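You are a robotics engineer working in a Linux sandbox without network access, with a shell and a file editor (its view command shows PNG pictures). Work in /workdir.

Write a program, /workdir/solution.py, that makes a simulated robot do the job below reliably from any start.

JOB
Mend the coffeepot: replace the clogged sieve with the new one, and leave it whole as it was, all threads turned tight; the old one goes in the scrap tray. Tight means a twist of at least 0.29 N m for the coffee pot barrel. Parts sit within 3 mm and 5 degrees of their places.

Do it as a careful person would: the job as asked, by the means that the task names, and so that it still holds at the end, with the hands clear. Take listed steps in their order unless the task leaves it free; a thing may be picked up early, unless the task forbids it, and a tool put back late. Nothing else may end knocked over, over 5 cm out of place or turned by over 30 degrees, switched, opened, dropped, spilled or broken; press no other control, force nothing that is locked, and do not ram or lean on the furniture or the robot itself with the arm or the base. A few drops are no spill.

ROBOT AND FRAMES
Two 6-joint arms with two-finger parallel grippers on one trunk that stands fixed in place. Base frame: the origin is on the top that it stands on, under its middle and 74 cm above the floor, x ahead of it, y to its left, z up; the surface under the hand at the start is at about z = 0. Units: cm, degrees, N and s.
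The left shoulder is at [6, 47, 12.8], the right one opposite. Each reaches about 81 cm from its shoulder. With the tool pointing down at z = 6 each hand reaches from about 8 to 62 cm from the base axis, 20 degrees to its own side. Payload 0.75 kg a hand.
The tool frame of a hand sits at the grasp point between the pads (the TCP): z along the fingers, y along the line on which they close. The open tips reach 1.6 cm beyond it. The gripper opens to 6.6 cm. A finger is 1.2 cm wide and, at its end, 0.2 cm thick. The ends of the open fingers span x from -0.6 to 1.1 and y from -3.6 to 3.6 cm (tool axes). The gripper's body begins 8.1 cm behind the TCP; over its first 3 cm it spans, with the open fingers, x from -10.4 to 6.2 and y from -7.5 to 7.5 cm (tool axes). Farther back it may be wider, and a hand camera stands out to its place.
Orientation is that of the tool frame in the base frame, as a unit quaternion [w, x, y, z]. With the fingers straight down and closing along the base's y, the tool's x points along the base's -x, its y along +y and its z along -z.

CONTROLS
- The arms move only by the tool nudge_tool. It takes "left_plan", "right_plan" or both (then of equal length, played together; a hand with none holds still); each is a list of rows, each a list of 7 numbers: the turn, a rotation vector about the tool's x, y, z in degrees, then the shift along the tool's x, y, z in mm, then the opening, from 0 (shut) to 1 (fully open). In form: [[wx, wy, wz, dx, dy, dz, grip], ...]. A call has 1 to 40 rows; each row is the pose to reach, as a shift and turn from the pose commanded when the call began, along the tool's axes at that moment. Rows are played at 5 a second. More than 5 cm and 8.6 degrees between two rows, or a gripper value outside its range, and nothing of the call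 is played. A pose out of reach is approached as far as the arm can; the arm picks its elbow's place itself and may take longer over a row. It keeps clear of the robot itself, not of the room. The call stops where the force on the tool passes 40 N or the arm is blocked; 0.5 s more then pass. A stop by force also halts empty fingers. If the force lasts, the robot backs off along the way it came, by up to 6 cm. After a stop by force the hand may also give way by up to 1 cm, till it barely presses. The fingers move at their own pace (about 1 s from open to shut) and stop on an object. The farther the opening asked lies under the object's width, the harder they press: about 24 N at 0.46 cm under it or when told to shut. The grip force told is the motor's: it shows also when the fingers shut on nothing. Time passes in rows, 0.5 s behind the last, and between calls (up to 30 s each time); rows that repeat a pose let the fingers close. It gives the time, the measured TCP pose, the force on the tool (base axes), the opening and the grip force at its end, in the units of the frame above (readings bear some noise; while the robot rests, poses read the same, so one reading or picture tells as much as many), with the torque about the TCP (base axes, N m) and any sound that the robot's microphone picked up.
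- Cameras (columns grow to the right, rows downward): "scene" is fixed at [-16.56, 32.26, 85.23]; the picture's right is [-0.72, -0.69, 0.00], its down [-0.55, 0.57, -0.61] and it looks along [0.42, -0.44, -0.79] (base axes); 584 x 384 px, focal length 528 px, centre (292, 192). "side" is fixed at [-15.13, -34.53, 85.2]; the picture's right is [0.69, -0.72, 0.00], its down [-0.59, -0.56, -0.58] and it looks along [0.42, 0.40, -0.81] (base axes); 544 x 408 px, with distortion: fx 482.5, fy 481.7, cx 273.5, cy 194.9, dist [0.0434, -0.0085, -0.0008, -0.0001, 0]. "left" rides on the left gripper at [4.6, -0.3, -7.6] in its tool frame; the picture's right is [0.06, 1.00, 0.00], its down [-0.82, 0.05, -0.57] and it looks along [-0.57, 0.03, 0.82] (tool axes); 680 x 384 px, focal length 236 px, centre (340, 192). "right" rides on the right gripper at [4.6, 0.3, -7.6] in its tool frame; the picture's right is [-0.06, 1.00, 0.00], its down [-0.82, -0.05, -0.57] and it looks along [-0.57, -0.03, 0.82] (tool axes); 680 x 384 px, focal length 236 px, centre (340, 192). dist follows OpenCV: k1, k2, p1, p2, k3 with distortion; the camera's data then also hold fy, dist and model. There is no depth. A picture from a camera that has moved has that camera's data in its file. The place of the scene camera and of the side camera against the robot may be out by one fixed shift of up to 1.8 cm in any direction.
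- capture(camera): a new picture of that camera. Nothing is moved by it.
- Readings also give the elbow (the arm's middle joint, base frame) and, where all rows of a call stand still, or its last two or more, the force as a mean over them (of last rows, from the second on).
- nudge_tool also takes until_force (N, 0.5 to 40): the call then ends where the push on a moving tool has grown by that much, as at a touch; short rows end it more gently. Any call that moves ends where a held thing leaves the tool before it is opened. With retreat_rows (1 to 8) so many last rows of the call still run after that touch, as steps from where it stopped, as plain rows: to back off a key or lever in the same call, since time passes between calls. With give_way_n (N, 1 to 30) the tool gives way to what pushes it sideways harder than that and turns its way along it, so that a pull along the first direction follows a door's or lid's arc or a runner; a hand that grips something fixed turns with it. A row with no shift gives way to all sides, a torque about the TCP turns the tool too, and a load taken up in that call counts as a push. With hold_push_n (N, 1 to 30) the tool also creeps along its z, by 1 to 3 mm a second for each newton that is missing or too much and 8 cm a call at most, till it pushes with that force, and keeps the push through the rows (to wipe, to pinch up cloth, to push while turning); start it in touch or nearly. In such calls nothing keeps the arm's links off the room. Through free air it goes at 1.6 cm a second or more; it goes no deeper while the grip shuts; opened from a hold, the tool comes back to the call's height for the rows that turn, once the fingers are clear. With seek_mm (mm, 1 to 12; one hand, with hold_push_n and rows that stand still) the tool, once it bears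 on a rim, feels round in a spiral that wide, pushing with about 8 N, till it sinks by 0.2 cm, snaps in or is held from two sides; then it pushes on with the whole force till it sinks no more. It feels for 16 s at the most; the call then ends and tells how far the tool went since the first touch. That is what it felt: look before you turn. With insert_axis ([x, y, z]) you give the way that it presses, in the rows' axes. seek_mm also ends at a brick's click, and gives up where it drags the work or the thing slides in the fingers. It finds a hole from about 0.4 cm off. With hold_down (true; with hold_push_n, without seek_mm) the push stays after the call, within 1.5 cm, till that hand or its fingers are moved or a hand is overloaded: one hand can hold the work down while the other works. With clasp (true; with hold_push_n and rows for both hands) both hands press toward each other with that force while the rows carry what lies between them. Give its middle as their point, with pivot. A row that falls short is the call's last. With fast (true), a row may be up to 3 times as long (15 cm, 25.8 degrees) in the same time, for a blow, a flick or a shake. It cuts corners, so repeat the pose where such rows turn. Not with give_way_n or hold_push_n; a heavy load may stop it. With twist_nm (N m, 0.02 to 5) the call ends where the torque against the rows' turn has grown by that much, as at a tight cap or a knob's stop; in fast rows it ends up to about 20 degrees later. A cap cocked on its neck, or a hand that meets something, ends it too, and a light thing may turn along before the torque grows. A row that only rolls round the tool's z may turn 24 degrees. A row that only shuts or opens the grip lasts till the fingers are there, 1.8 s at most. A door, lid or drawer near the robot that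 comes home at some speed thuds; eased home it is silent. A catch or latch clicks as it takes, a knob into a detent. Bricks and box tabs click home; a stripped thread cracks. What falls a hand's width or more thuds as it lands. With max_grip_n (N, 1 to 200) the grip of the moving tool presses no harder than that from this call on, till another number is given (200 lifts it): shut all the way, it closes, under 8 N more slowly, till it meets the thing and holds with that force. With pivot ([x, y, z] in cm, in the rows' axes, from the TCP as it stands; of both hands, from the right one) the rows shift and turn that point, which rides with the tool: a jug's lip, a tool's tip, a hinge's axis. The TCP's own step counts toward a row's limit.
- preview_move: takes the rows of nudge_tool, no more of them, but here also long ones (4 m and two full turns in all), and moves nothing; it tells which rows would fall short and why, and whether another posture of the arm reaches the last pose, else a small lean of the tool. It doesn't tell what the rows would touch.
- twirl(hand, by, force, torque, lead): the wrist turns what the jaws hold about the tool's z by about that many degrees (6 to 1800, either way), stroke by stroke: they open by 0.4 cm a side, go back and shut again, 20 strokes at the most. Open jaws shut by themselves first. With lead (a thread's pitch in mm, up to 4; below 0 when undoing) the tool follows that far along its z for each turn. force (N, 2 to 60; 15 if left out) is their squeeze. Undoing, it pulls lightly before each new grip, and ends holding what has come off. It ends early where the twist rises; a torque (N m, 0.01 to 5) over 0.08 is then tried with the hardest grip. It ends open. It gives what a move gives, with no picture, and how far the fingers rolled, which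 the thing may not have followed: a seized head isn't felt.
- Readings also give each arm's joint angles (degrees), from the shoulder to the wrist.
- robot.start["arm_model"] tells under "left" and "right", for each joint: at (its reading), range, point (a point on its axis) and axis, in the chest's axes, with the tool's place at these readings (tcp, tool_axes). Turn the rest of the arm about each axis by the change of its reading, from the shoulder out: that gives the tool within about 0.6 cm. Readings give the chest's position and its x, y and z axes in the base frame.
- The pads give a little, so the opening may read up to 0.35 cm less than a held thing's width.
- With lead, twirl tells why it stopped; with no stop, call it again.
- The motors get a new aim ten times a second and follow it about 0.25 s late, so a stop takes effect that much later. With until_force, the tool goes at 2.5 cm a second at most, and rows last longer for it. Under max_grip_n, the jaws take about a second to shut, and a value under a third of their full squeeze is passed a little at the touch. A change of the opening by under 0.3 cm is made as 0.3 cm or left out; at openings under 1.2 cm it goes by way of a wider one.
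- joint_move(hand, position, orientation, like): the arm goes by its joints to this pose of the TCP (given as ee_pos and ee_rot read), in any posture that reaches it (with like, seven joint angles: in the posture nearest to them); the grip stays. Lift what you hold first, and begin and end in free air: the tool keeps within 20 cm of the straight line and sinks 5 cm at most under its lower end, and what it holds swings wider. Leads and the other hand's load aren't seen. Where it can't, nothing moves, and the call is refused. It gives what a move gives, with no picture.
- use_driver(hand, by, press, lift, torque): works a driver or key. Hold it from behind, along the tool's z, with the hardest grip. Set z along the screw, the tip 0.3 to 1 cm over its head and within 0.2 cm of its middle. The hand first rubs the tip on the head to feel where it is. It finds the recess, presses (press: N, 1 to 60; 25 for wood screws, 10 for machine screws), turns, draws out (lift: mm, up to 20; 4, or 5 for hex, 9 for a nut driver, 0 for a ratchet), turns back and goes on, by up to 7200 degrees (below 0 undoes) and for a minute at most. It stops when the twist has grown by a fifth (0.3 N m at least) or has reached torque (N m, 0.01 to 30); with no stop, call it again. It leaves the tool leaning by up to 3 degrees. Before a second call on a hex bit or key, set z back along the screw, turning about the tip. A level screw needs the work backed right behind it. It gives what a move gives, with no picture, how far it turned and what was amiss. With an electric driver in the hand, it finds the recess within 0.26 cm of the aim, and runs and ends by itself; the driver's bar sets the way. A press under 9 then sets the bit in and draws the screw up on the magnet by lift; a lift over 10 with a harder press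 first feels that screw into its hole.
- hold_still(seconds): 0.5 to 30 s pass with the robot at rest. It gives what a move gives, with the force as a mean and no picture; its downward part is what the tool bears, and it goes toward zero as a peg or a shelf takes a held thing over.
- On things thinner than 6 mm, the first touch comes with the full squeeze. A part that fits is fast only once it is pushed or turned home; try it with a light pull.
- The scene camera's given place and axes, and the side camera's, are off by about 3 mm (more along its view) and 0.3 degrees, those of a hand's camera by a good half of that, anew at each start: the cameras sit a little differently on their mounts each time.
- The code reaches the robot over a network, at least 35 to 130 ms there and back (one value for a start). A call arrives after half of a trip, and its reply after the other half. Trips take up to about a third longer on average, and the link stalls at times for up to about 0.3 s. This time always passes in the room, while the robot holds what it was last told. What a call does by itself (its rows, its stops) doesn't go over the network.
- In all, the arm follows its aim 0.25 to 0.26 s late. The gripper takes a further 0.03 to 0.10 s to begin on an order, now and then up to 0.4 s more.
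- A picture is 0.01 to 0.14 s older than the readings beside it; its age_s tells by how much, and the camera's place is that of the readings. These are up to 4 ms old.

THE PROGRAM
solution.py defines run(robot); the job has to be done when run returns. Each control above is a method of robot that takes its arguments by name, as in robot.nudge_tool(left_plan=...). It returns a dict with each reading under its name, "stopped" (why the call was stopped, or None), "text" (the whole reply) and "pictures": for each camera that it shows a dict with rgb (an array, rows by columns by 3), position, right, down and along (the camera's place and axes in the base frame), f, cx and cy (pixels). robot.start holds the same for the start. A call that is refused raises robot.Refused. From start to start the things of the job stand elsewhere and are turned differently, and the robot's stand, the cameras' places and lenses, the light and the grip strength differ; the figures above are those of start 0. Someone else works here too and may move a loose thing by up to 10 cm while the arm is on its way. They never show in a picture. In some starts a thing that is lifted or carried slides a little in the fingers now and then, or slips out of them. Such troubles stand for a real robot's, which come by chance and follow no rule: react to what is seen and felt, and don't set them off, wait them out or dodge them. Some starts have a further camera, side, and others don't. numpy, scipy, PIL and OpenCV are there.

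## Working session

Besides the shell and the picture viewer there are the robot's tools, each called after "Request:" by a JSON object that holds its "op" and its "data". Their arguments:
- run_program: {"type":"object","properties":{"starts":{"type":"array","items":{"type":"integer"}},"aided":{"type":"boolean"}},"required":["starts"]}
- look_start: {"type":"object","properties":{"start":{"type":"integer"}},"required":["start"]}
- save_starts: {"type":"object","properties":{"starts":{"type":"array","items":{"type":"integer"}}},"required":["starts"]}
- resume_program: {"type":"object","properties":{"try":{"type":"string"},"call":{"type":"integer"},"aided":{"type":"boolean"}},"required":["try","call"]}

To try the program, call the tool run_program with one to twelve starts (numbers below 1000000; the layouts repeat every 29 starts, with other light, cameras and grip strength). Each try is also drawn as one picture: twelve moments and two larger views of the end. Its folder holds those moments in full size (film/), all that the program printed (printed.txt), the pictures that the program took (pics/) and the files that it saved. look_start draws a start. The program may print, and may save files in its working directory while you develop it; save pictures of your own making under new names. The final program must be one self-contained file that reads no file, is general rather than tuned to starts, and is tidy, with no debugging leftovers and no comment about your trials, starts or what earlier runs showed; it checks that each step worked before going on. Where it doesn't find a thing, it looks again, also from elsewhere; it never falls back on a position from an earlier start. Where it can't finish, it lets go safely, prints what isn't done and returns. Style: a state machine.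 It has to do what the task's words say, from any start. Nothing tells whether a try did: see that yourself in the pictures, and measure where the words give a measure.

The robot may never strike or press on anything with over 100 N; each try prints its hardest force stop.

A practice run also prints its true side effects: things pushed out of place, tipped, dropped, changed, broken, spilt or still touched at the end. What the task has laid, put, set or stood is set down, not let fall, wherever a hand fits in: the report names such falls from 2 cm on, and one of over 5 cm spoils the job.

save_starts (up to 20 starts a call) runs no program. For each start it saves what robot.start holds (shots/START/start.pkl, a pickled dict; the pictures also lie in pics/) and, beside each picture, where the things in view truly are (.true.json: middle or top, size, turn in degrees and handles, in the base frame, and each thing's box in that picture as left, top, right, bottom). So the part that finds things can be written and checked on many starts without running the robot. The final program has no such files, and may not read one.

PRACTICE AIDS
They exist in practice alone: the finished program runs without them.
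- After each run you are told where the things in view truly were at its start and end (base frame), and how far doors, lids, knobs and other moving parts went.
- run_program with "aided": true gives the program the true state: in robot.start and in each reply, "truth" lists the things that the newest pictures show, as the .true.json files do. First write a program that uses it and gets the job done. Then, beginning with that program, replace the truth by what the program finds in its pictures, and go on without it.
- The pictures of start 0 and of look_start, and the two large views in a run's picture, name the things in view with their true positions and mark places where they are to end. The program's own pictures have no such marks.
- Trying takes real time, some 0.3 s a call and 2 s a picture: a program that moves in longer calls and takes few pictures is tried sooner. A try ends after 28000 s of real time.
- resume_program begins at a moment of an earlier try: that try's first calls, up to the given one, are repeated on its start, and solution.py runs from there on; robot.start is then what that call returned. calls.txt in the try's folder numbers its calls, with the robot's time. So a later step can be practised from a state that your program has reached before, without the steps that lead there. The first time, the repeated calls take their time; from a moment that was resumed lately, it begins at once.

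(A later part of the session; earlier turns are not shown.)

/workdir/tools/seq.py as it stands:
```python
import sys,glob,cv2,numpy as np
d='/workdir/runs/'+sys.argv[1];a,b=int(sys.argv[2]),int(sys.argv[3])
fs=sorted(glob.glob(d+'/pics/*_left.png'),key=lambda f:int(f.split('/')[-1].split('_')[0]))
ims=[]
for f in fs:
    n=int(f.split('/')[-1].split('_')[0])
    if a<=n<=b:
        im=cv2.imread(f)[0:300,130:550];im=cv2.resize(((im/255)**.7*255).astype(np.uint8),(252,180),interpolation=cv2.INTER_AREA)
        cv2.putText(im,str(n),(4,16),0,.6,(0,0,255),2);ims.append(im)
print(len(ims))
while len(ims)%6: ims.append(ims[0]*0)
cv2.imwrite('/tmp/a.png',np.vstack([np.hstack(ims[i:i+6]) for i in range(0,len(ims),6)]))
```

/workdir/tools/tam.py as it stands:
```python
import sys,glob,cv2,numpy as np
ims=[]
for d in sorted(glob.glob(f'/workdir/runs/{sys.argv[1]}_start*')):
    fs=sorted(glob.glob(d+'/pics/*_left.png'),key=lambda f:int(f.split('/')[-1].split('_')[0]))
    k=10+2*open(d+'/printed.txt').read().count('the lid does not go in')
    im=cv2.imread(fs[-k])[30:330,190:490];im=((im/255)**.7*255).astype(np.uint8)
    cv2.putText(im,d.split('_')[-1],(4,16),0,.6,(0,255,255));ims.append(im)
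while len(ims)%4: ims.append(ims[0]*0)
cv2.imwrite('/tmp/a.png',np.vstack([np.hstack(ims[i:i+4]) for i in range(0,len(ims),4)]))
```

View /tmp/b118.png

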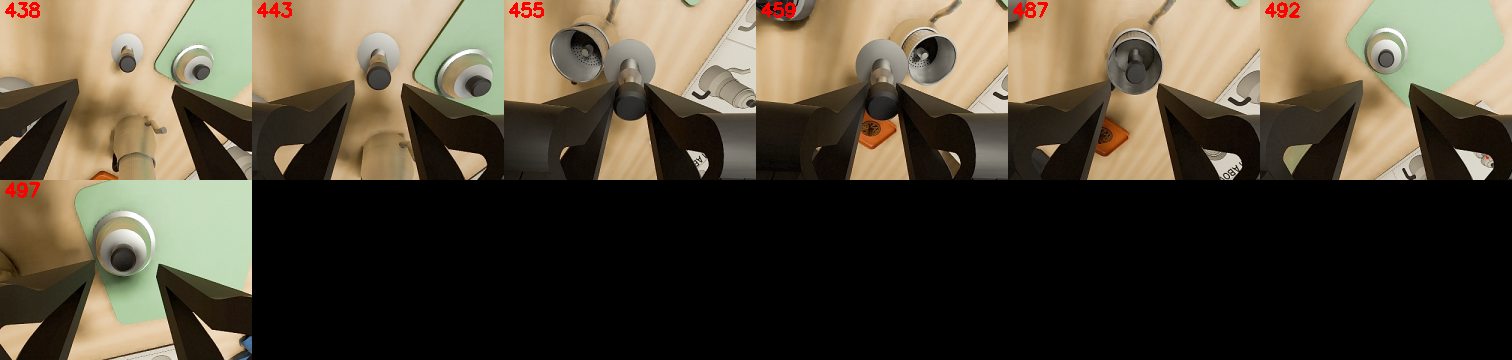

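View /tmp/b121.png

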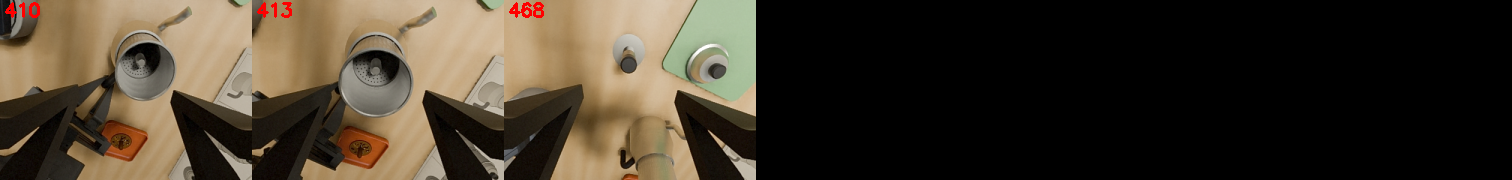

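View /tmp/b119.png

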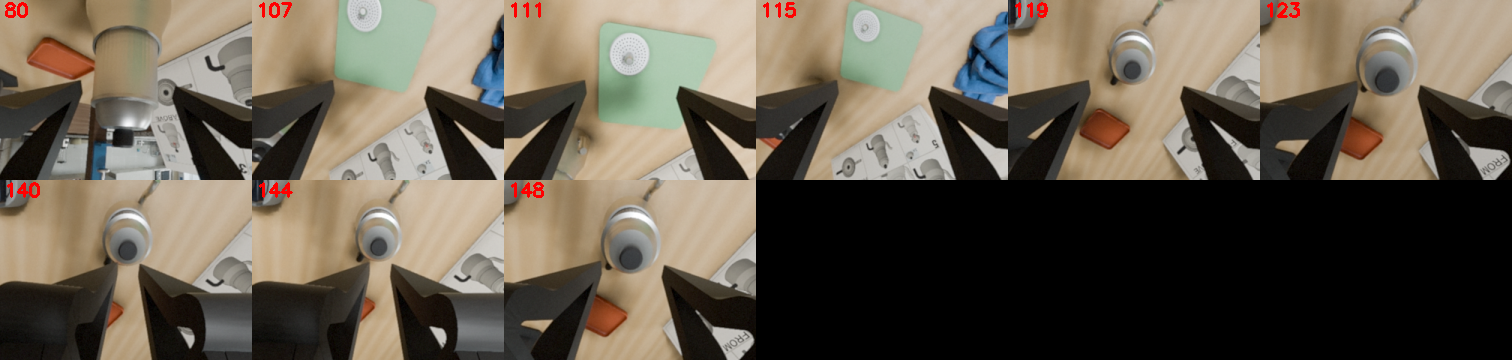

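```bash
cd /workdir && python3 tools/seq.py 054_start121 465 530 && cp /tmp/a.png /tmp/b121.png; python3 tools/seq.py 054_start122 455 525 && cp /tmp/a.png /tmp/b122.png; python3 -c "
import cv2,numpy as np
cv2.imwrite('/tmp/a.png',np.vstack([cv2.imread('/tmp/b121.png'),cv2.imread('/tmp/b122.png')]))"; sed -n '1,12p' runs/054_start119/calls.txt | cut -c1-200
```

```text
9
8
1 1.1 s hold_still
2 1.2 s capture
3 4.3 s nudge_tool
4 8.1 s nudge_tool
5 9.2 s hold_still
6 9.3 s capture
7 12.6 s nudge_tool
8 13.7 s hold_still
9 13.8 s capture
10 16.7 s nudge_tool
11 17.8 s hold_still
12 17.8 s capture
```

View /tmp/a.png

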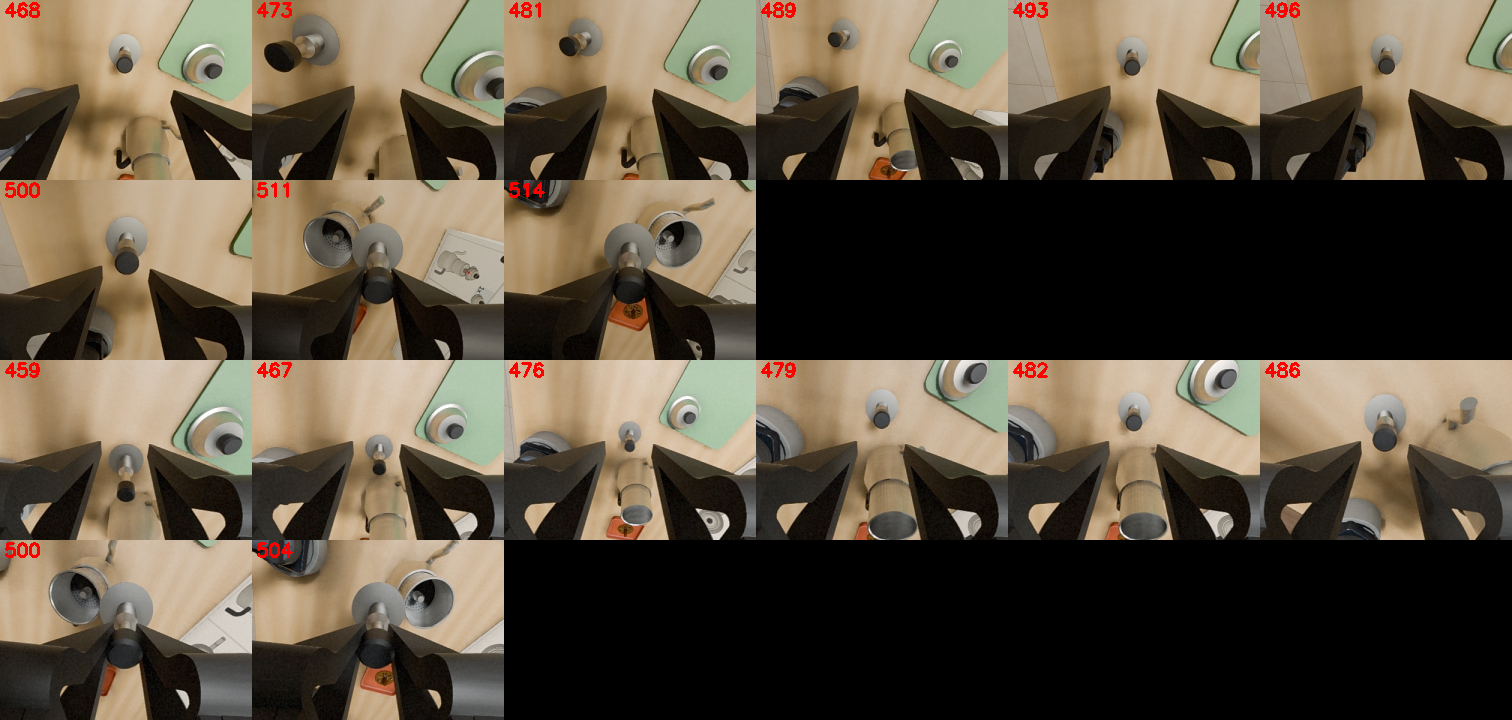

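Request:
{"op": "run_program", "data": {"starts": [123,124,125,126,127,128,129,130,131,132,133,134]}}

```text
start 123: the program ran to its end; ended at 759 s after 543 calls; force stops 0; side effects: none; picture: runs/055_start123/film.png
truly, at the start (base frame, cm): coffee pot jug middle [32.0, 1.8, 4.8], turned -124.0 degrees; new sieve middle [20.1, 27.4, 2.4], turned -56.0 degrees; coffee pot lid middle [32.2, 2.0, 16.5], turned -124.0 degrees; coffee pot barrel middle [32.2, 2.0, 11.7], turned -124.0 degrees; pasado scrap top [30.1, -21.9, 0.4], turned -100.0 degrees; coffee pot board middle [25.4, 24.2, 0.4], turned -108.0 degrees; scrap tray middle [30.1, -21.9, 0.9], turned -100.0 degrees; coffee pot leaflet middle [55.1, -1.7, 13.3], turned -97.0 degrees; blue school t-shirt middle [50.0, 42.4, 3.2], its own corners (two of the hem, then the upper outer ends) [[42.1, 42.0, 0.1], [49.3, 42.8, 0.1], [54.9, 32.6, 0.1], [44.5, 50.1, 0.1]], the middle of its top edge [58.4, 40.2, 0.5], 20% lying open
truly, at the end (base frame, cm): coffee pot jug middle [32.0, 1.1, 4.8], turned -125.0 degrees; new sieve middle [32.1, 1.3, 9.8], turned -109.0 degrees; coffee pot lid middle [32.2, 1.3, 16.5], turned -122.0 degrees; coffee pot barrel middle [32.1, 1.4, 11.7], turned -175.0 degrees; clogged sieve middle [30.2, -21.8, 2.0], turned -150.0 degrees; pasado scrap top [30.1, -21.8, 0.4], turned -100.0 degrees; coffee pot board middle [25.4, 24.2, 0.4], turned -108.0 degrees; scrap tray middle [30.1, -21.8, 0.9], turned -100.0 degrees; blue school t-shirt middle [50.0, 42.4, 3.2], its own corners (two of the hem, then the upper outer ends) [[42.1, 42.0, 0.1], [49.3, 42.8, 0.1], [54.9, 32.6, 0.1], [44.5, 50.1, 0.1]], the middle of its top edge [58.4, 40.2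, 0.5], 20% lying open
While trying to put the new sieve in: the new sieve is no longer where it was.

start 124: the program ran to its end; ended at 776 s after 547 calls; force stops 0; side effects: none; picture: runs/055_start124/film.png
truly, at the start (base frame, cm): coffee pot jug middle [35.0, -4.8, 4.8], turned -110.0 degrees; new sieve middle [25.5, 20.2, 2.4], turned -113.0 degrees; coffee pot lid middle [35.1, -4.5, 16.5], turned -110.0 degrees; coffee pot barrel middle [35.1, -4.5, 11.7], turned -110.0 degrees; pasado scrap top [22.8, -25.0, 0.4], turned -86.0 degrees; scrap tray middle [22.8, -25.0, 0.9], turned -86.0 degrees; coffee pot board middle [29.2, 23.3, 0.4], turned -79.0 degrees; coffee pot leaflet middle [54.3, -2.8, 13.3], turned -89.0 degrees
truly, at the end (base frame, cm): coffee pot jug middle [35.1, -5.3, 4.8], turned -115.0 degrees; new sieve middle [35.3, -5.0, 9.8], turned -175.0 degrees; coffee pot lid middle [35.2, -5.0, 16.5], turned -111.0 degrees; coffee pot barrel middle [35.2, -5.0, 11.7], turned -171.0 degrees; clogged sieve middle [22.9, -25.4, 2.0], turned -136.0 degrees; pasado scrap top [22.8, -24.9, 0.4], turned -86.0 degrees; scrap tray middle [22.8, -24.9, 0.9], turned -86.0 degrees; coffee pot board middle [29.2, 23.2, 0.4], turned -79.0 degrees; blue school t-shirt middle [50.0, 42.4, 3.2], its own corners (two of the hem, then the upper outer ends) [[42.1, 42.0, 0.1], [49.3, 42.8, 0.1], [54.9, 32.6, 0.1], [44.5, 50.1, 0.1]], the middle of its top edge [58.4, 40.2, 0.5], 20% lying open
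truly, parts that move: dial turns from 0 (shut) to 355 (open) degrees: 0 at the start, 0 to 0 on the way, 0 at the end

start 125: the program ran to its end; ended at 729 s after 542 calls; force stops 0; side effects: none; picture: runs/055_start125/film.png
truly, at the start (base frame, cm): coffee pot jug middle [28.4, 5.1, 4.8], turned -114.0 degrees; new sieve middle [19.4, 27.9, 2.4], turned 39.0 degrees; coffee pot lid middle [28.5, 5.4, 16.5], turned -114.0 degrees; coffee pot barrel middle [28.5, 5.4, 11.7], turned -114.0 degrees; pasado scrap top [19.5, -16.1, 0.4], turned -57.0 degrees; scrap tray middle [19.5, -16.1, 0.9], turned -57.0 degrees; coffee pot board middle [25.3, 31.3, 0.4], turned -68.0 degrees; coffee pot leaflet middle [49.2, 11.2, 13.3], turned -85.0 degrees; blue school t-shirt middle [45.0, 47.4, 3.2], its own corners (two of the hem, then the upper outer ends) [[37.1, 46.9, 0.1], [44.3, 47.8, 0.1], [50.0, 37.6, 0.1], [39.5, 55.1, 0.1]], the middle of its top edge [53.4, 45.2, 0.5], 20% lying open
truly, at the end (base frame, cm): coffee pot jug middle [28.2, 4.7, 4.8], turned -119.0 degrees; new sieve middle [28.3, 4.9, 9.8], turned 19.0 degrees; coffee pot lid middle [28.3, 4.9, 16.5], turned -107.0 degrees; coffee pot barrel middle [28.4, 4.9, 11.7], turned 152.0 degrees; clogged sieve middle [19.3, -15.7, 2.0], turned -121.0 degrees; pasado scrap top [19.5, -16.1, 0.4], turned -57.0 degrees; coffee pot board middle [25.3, 31.3, 0.4], turned -68.0 degrees; scrap tray middle [19.5, -16.1, 0.9], turned -57.0 degrees; coffee pot leaflet middle [49.2, 11.2, 13.3], turned -85.0 degrees; blue school t-shirt middle [45.0, 47.4, 3.2], its own corners (two of the hem, then the upper outer ends) [[37.1, 46.9, 0.1], [44.3, 47.8, 0.1], [50.0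, 37.6, 0.1], [39.5, 55.1, 0.1]], the middle of its top edge [53.4, 45.2, 0.5], 20% lying open

start 126: the program ran to its end; ended at 722 s after 518 calls; force stops 0; side effects: none; picture: runs/055_start126/film.png
truly, at the start (base frame, cm): coffee pot jug middle [32.9, 1.3, 4.8], turned -131.0 degrees; new sieve middle [20.3, 26.7, 2.4], turned -4.0 degrees; coffee pot lid middle [33.1, 1.5, 16.5], turned -131.0 degrees; coffee pot barrel middle [33.1, 1.5, 11.7], turned -131.0 degrees; pasado scrap top [25.1, -22.1, 0.4], turned -116.0 degrees; scrap tray middle [25.1, -22.1, 0.9], turned -116.0 degrees; coffee pot board middle [25.5, 26.4, 0.4], turned -111.0 degrees; coffee pot leaflet middle [55.8, 4.2, 13.3], turned -85.0 degrees
truly, at the end (base frame, cm): coffee pot jug middle [32.7, 1.3, 4.8], turned -132.0 degrees; new sieve middle [32.9, 1.4, 9.8], turned -45.0 degrees; coffee pot lid middle [32.9, 1.4, 16.5], turned -129.0 degrees; coffee pot barrel middle [32.9, 1.5, 11.7], turned 51.0 degrees; clogged sieve middle [25.2, -22.2, 2.0], turned -132.0 degrees; pasado scrap top [25.1, -22.1, 0.4], turned -116.0 degrees; coffee pot board middle [25.6, 26.4, 0.4], turned -111.0 degrees; scrap tray middle [25.1, -22.1, 0.9], turned -116.0 degrees; blue school t-shirt middle [50.0, 42.4, 3.2], its own corners (two of the hem, then the upper outer ends) [[42.1, 42.0, 0.1], [49.3, 42.8, 0.1], [54.9, 32.6, 0.1], [44.5, 50.1, 0.1]], the middle of its top edge [58.4, 40.2, 0.5], 20% lying open

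start 127: the program ran to its end; ended at 716 s after 540 calls; force stops 0; side effects: none; picture: runs/055_start127/film.png
truly, at the start (base frame, cm): coffee pot jug middle [30.7, -0.6, 4.8], turned -118.0 degrees; new sieve middle [27.9, 23.4, 2.4], turned -87.0 degrees; coffee pot lid middle [30.8, -0.4, 16.5], turned -118.0 degrees; coffee pot barrel middle [30.8, -0.4, 11.7], turned -118.0 degrees; pasado scrap top [24.8, -20.9, 0.4], turned -89.0 degrees; scrap tray middle [24.8, -20.9, 0.9], turned -89.0 degrees; coffee pot board middle [26.6, 22.1, 0.4], turned -121.0 degrees; coffee pot leaflet middle [54.4, -3.8, 13.3], turned -98.0 degrees
truly, at the end (base frame, cm): coffee pot jug middle [30.6, -1.4, 4.8], turned -123.0 degrees; new sieve middle [30.6, -1.2, 9.8], turned -147.0 degrees; coffee pot lid middle [30.8, -1.2, 16.5], turned -62.0 degrees; coffee pot barrel middle [30.7, -1.1, 11.7], turned 149.0 degrees; clogged sieve middle [24.8, -21.1, 2.0], turned -138.0 degrees; pasado scrap top [24.8, -20.9, 0.4], turned -89.0 degrees; coffee pot board middle [26.6, 22.1, 0.4], turned -121.0 degrees; scrap tray middle [24.8, -20.9, 0.9], turned -89.0 degrees; blue school t-shirt middle [50.0, 42.4, 3.2], its own corners (two of the hem, then the upper outer ends) [[42.1, 41.9, 0.1], [49.3, 42.8, 0.1], [54.9, 32.6, 0.1], [44.5, 50.1, 0.1]], the middle of its top edge [58.4, 40.2, 0.5], 20% lying open; coffee pot leaflet middle [54.4, -3.8, 13.3], turned -98.0 degrees

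start 128: the program ran to its end; ended at 730 s after 539 calls; force stops 0; side effects: none; picture: runs/055_start128/film.png
truly, at the start (base frame, cm): coffee pot jug middle [18.2, 5.9, 4.8], turned -140.0 degrees; new sieve middle [26.4, 23.6, 2.4], turned -98.0 degrees; coffee pot lid middle [18.4, 6.1, 16.5], turned -140.0 degrees; coffee pot barrel middle [18.4, 6.1, 11.7], turned -140.0 degrees; pasado scrap top [17.2, -19.5, 0.4], turned -62.0 degrees; coffee pot board middle [24.7, 25.7, 0.4], turned -93.0 degrees; coffee pot leaflet middle [47.4, 7.1, 13.3], turned -93.0 degrees; blue school t-shirt middle [45.0, 47.4, 3.2], its own corners (two of the hem, then the upper outer ends) [[37.1, 47.0, 0.1], [44.3, 47.8, 0.1], [49.9, 37.6, 0.1], [39.5, 55.1, 0.1]], the middle of its top edge [53.4, 45.2, 0.5], 20% lying open; scrap tray middle [17.2, -19.5, 0.9], turned -62.0 degrees
truly, at the end (base frame, cm): coffee pot jug middle [18.5, 5.5, 4.8], turned -144.0 degrees; new sieve middle [18.8, 5.6, 9.8], turned -176.0 degrees; coffee pot lid middle [18.8, 5.6, 16.5], turned -114.0 degrees; coffee pot barrel middle [18.7, 5.6, 11.7], turned 170.0 degrees; clogged sieve middle [17.2, -19.4, 2.0], turned -121.0 degrees; pasado scrap top [17.2, -19.5, 0.4], turned -62.0 degrees; coffee pot board middle [24.7, 25.7, 0.4], turned -93.0 degrees; scrap tray middle [17.2, -19.5, 0.9], turned -62.0 degrees; coffee pot leaflet middle [47.4, 7.1, 13.3], turned -93.0 degrees; blue school t-shirt middle [45.0, 47.4, 3.2], its own corners (two of the hem, then the upper outer ends) [[37.1, 47.0, 0.1], [44.3, 47.8, 0.1], [49.9, 37.6, 0.1], [39.5, 55.1, 0.1]], the middle of its top edge [53.4, 45.2, 0.5], 20% lying open
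truly, parts that move: dial turns from 0 (shut) to 355 (open) degrees: 0 at the start, 0 to 0 on the way, 0 at the end

start 129: the program ran to its end; ended at 738 s after 551 calls; force stops 0; side effects: none; picture: runs/055_start129/film.png
truly, at the start (base frame, cm): coffee pot jug middle [35.5, 1.5, 4.8], turned -88.0 degrees; new sieve middle [26.8, 22.7, 2.4], turned -125.0 degrees; coffee pot lid middle [35.5, 1.8, 16.5], turned -88.0 degrees; coffee pot barrel middle [35.5, 1.8, 11.7], turned -88.0 degrees; pasado scrap top [23.6, -22.1, 0.4], turned -104.0 degrees; scrap tray middle [23.6, -22.1, 0.9], turned -104.0 degrees; coffee pot board middle [28.4, 24.9, 0.4], turned -72.0 degrees; coffee pot leaflet middle [54.1, -0.1, 13.3], turned -96.0 degrees
truly, at the end (base frame, cm): coffee pot jug middle [35.5, 1.5, 4.8], turned -90.0 degrees; new sieve middle [35.5, 1.7, 9.8], turned -140.0 degrees; coffee pot lid middle [35.5, 1.8, 16.5], turned -119.0 degrees; coffee pot barrel middle [35.5, 1.8, 11.7], turned 93.0 degrees; clogged sieve middle [23.6, -22.3, 2.0], turned -112.0 degrees; pasado scrap top [23.7, -22.0, 0.4], turned -104.0 degrees; scrap tray middle [23.7, -22.0, 0.9], turned -104.0 degrees; coffee pot board middle [28.4, 24.9, 0.4], turned -72.0 degrees; blue school t-shirt middle [50.0, 42.4, 3.2], its own corners (two of the hem, then the upper outer ends) [[42.1, 41.9, 0.1], [49.3, 42.8, 0.1], [54.9, 32.6, 0.1], [44.5, 50.1, 0.1]], the middle of its top edge [58.4, 40.2, 0.5], 20% lying open
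truly, parts that move: dial turns from 0 (shut) to 355 (open) degrees: 0 at the start, 0 to 0 on the way, 0 at the end

start 130: the program ran to its end; ended at 1267 s after 858 calls; force stops 0; side effects: none; picture: runs/055_start130/film.png
truly, at the start (base frame, cm): coffee pot jug middle [22.1, -4.1, 4.8], turned -123.0 degrees; new sieve middle [32.3, 18.9, 2.4], turned 115.0 degrees; coffee pot lid middle [22.2, -3.9, 16.5], turned -123.0 degrees; coffee pot barrel middle [22.2, -3.9, 11.7], turned -123.0 degrees; pasado scrap top [23.4, -23.5, 0.4], turned -86.0 degrees; scrap tray middle [23.4, -23.5, 0.9], turned -86.0 degrees; coffee pot board middle [27.0, 21.8, 0.4], turned -79.0 degrees; coffee pot leaflet middle [50.5, -2.9, 13.3], turned -89.0 degrees
truly, at the end (base frame, cm): coffee pot jug middle [21.9, -4.0, 4.8], turned -129.0 degrees; new sieve middle [22.0, -3.7, 9.8], turned -86.0 degrees; coffee pot lid middle [22.0, -3.8, 16.5], turned -119.0 degrees; coffee pot barrel middle [22.0, -3.8, 11.7], turned 69.0 degrees; clogged sieve middle [23.6, -23.7, 2.0], turned -137.0 degrees; pasado scrap top [23.5, -23.5, 0.4], turned -86.0 degrees; scrap tray middle [23.5, -23.5, 0.9], turned -86.0 degrees; coffee pot board middle [27.0, 21.7, 0.4], turned -79.0 degrees; blue school t-shirt middle [50.0, 42.4, 3.2], its own corners (two of the hem, then the upper outer ends) [[42.1, 41.9, 0.1], [49.3, 42.8, 0.1], [54.9, 32.6, 0.1], [44.5, 50.1, 0.1]], the middle of its top edge [58.4, 40.2, 0.5], 20% lying open; coffee pot leaflet middle [50.5, -2.9, 13.3], turned -89.0 degrees
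While trying to set the barrel on: the left arm was stopped: stopped in row 6 (left hand): the held thing left the tool; the commanded pose is now the measured one.
While trying to set the barrel on: the left arm was stopped: stopped in row 5 (left hand): the held thing left the tool; the commanded pose is now the measured one.

start 131: the program ran to its end; ended at 758 s after 542 calls; force stops 0; side effects: none; picture: runs/055_start131/film.png
truly, at the start (base frame, cm): coffee pot jug middle [25.5, -1.7, 4.8], turned -25.0 degrees; new sieve middle [21.2, 15.8, 2.4], turned -111.0 degrees; coffee pot lid middle [25.2, -1.6, 16.5], turned -25.0 degrees; coffee pot barrel middle [25.2, -1.6, 11.7], turned -25.0 degrees; pasado scrap top [22.7, -21.4, 0.4], turned -113.0 degrees; coffee pot leaflet middle [49.3, -9.9, 13.3], turned -93.0 degrees; scrap tray middle [22.7, -21.4, 0.9], turned -113.0 degrees; coffee pot board middle [26.5, 21.5, 0.4], turned -83.0 degrees
truly, at the end (base frame, cm): coffee pot jug middle [25.3, -1.2, 4.8], turned -36.0 degrees; new sieve middle [25.1, -1.1, 9.8], turned -25.0 degrees; coffee pot lid middle [25.0, -1.1, 16.5], turned -37.0 degrees; coffee pot barrel middle [25.1, -1.1, 11.7], turned -160.0 degrees; clogged sieve middle [23.0, -21.2, 2.0], turned -115.0 degrees; pasado scrap top [22.7, -21.4, 0.4], turned -113.0 degrees; scrap tray middle [22.7, -21.4, 0.9], turned -113.0 degrees; coffee pot board middle [26.5, 21.5, 0.4], turned -83.0 degrees; coffee pot leaflet middle [49.3, -9.9, 13.3], turned -93.0 degrees; blue school t-shirt middle [50.0, 42.4, 3.2], its own corners (two of the hem, then the upper outer ends) [[42.1, 41.9, 0.1], [49.3, 42.8, 0.1], [54.9, 32.6, 0.1], [44.5, 50.1,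 0.1]], the middle of its top edge [58.4, 40.2, 0.5], 20% lying open

start 132: the program ran to its end; ended at 714 s after 508 calls; force stops 0; side effects: none; picture: runs/055_start132/film.png
truly, at the start (base frame, cm): coffee pot jug middle [19.4, 3.1, 4.8], turned -67.0 degrees; new sieve middle [22.6, 22.9, 2.4], turned -167.0 degrees; coffee pot lid middle [19.2, 3.3, 16.5], turned -67.0 degrees; coffee pot barrel middle [19.2, 3.3, 11.7], turned -67.0 degrees; pasado scrap top [20.1, -19.9, 0.4], turned -88.0 degrees; coffee pot leaflet middle [49.5, 11.2, 13.3], turned -104.0 degrees; scrap tray middle [20.1, -19.9, 0.9], turned -88.0 degrees; coffee pot board middle [22.5, 31.3, 0.4], turned -85.0 degrees; blue school t-shirt middle [45.0, 47.4, 3.2], its own corners (two of the hem, then the upper outer ends) [[37.1, 46.9, 0.1], [44.3, 47.8, 0.1], [50.0, 37.6, 0.1], [39.5, 55.1, 0.1]], the middle of its top edge [53.4, 45.2, 0.5], 20% lying open
truly, at the end (base frame, cm): coffee pot jug middle [19.7, 2.4, 4.8], turned -69.0 degrees; new sieve middle [19.7, 2.6, 9.8], turned 179.0 degrees; coffee pot lid middle [19.6, 2.7, 16.5], turned -126.0 degrees; coffee pot barrel middle [19.6, 2.7, 11.7], turned -106.0 degrees; clogged sieve middle [19.9, -20.0, 2.0], turned -106.0 degrees; pasado scrap top [20.1, -19.9, 0.4], turned -88.0 degrees; coffee pot board middle [22.5, 31.3, 0.4], turned -85.0 degrees; scrap tray middle [20.1, -19.9, 0.9], turned -88.0 degrees; coffee pot leaflet middle [49.5, 11.2, 13.3], turned -104.0 degrees; blue school t-shirt middle [45.0, 47.4, 3.2], its own corners (two of the hem, then the upper outer ends) [[37.1, 46.9, 0.1], [44.3, 47.8, 0.1], [50.0, 37.6, 0.1], [39.5, 55.1, 0.1]], the middle of its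 top edge [53.4, 45.2, 0.5], 20% lying open

start 133: the program ran to its end; ended at 733 s after 521 calls; force stops 0; side effects: none; picture: runs/055_start133/film.png
truly, at the start (base frame, cm): coffee pot jug middle [31.9, -4.4, 4.8], turned -57.0 degrees; new sieve middle [19.7, 17.1, 2.3], turned 118.0 degrees; coffee pot lid middle [31.7, -4.1, 16.5], turned -57.0 degrees; coffee pot barrel middle [31.7, -4.1, 11.7], turned -57.0 degrees; pasado scrap top [23.7, -23.5, 0.4], turned -61.0 degrees; scrap tray middle [23.7, -23.5, 0.9], turned -61.0 degrees; coffee pot board middle [29.2, 24.6, 0.4], turned -99.0 degrees; coffee pot leaflet middle [52.1, 6.5, 13.3], turned -90.0 degrees
truly, at the end (base frame, cm): coffee pot jug middle [31.6, -4.3, 4.8], turned -52.0 degrees; new sieve middle [31.3, -4.1, 9.8], turned 102.0 degrees; coffee pot lid middle [31.4, -4.1, 16.5], turned -50.0 degrees; coffee pot barrel middle [31.4, -4.1, 11.7], turned -175.0 degrees; clogged sieve middle [23.9, -23.4, 2.0], turned -114.0 degrees; pasado scrap top [23.7, -23.5, 0.4], turned -61.0 degrees; scrap tray middle [23.7, -23.5, 0.9], turned -61.0 degrees; coffee pot board middle [29.2, 24.6, 0.4], turned -99.0 degrees; blue school t-shirt middle [50.0, 42.4, 3.2], its own corners (two of the hem, then the upper outer ends) [[42.1, 42.0, 0.1], [49.3, 42.8, 0.1], [54.9, 32.6, 0.1], [44.5, 50.1, 0.1]], the middle of its top edge [58.4, 40.2, 0.5], 20% lying open; coffee pot leaflet middle [52.1, 6.5, 13.3], turned -90.0 degrees
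While trying to set the barrel on: the barrel does not go in.

start 134: the program ran to its end; ended at 817 s after 574 calls; force stops 0; side effects: none; picture: runs/055_start134/film.png
truly, at the start (base frame, cm): coffee pot jug middle [35.1, -0.1, 4.8], turned -112.0 degrees; new sieve middle [20.4, 17.5, 2.2], turned 104.0 degrees; coffee pot lid middle [35.2, 0.2, 16.5], turned -112.0 degrees; coffee pot barrel middle [35.2, 0.2, 11.7], turned -112.0 degrees; pasado scrap top [24.8, -20.9, 0.4], turned -114.0 degrees; scrap tray middle [24.8, -20.9, 0.9], turned -114.0 degrees; coffee pot board middle [29.7, 25.3, 0.4], turned -88.0 degrees; coffee pot leaflet middle [55.0, -3.1, 13.3], turned -91.0 degrees
truly, at the end (base frame, cm): coffee pot jug middle [35.2, 0.2, 4.8], turned -124.0 degrees; new sieve middle [35.3, 0.5, 9.8], turned 46.0 degrees; coffee pot lid middle [35.4, 0.5, 16.5], turned -103.0 degrees; coffee pot barrel middle [35.3, 0.5, 11.7], turned -167.0 degrees; clogged sieve middle [24.8, -21.0, 2.0], turned -136.0 degrees; pasado scrap top [24.8, -21.0, 0.4], turned -114.0 degrees; scrap tray middle [24.8, -21.0, 0.9], turned -114.0 degrees; coffee pot board middle [29.7, 25.3, 0.4], turned -88.0 degrees; blue school t-shirt middle [50.0, 42.4, 3.2], its own corners (two of the hem, then the upper outer ends) [[42.1, 42.0, 0.1], [49.3, 42.8, 0.1], [54.9, 32.6, 0.1], [44.5, 50.1, 0.1]], the middle of its top edge [58.4, 40.2, 0.5], 20% lying open
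truly, parts that move: dial turns from 0 (shut) to 355 (open) degrees: 0 at the start, 0 to 0 on the way, 0 at the end
While trying to put the new sieve in: the new sieve is no longer where it was.
While trying to put the new sieve in: the new sieve is no longer where it was.
```

```bash
cd /workdir && python3 tools/tam.py 055 && cp /tmp/a.png /tmp/t55.png; python3 tools/seq.py 055_start130 330 760
```

```text
32
```

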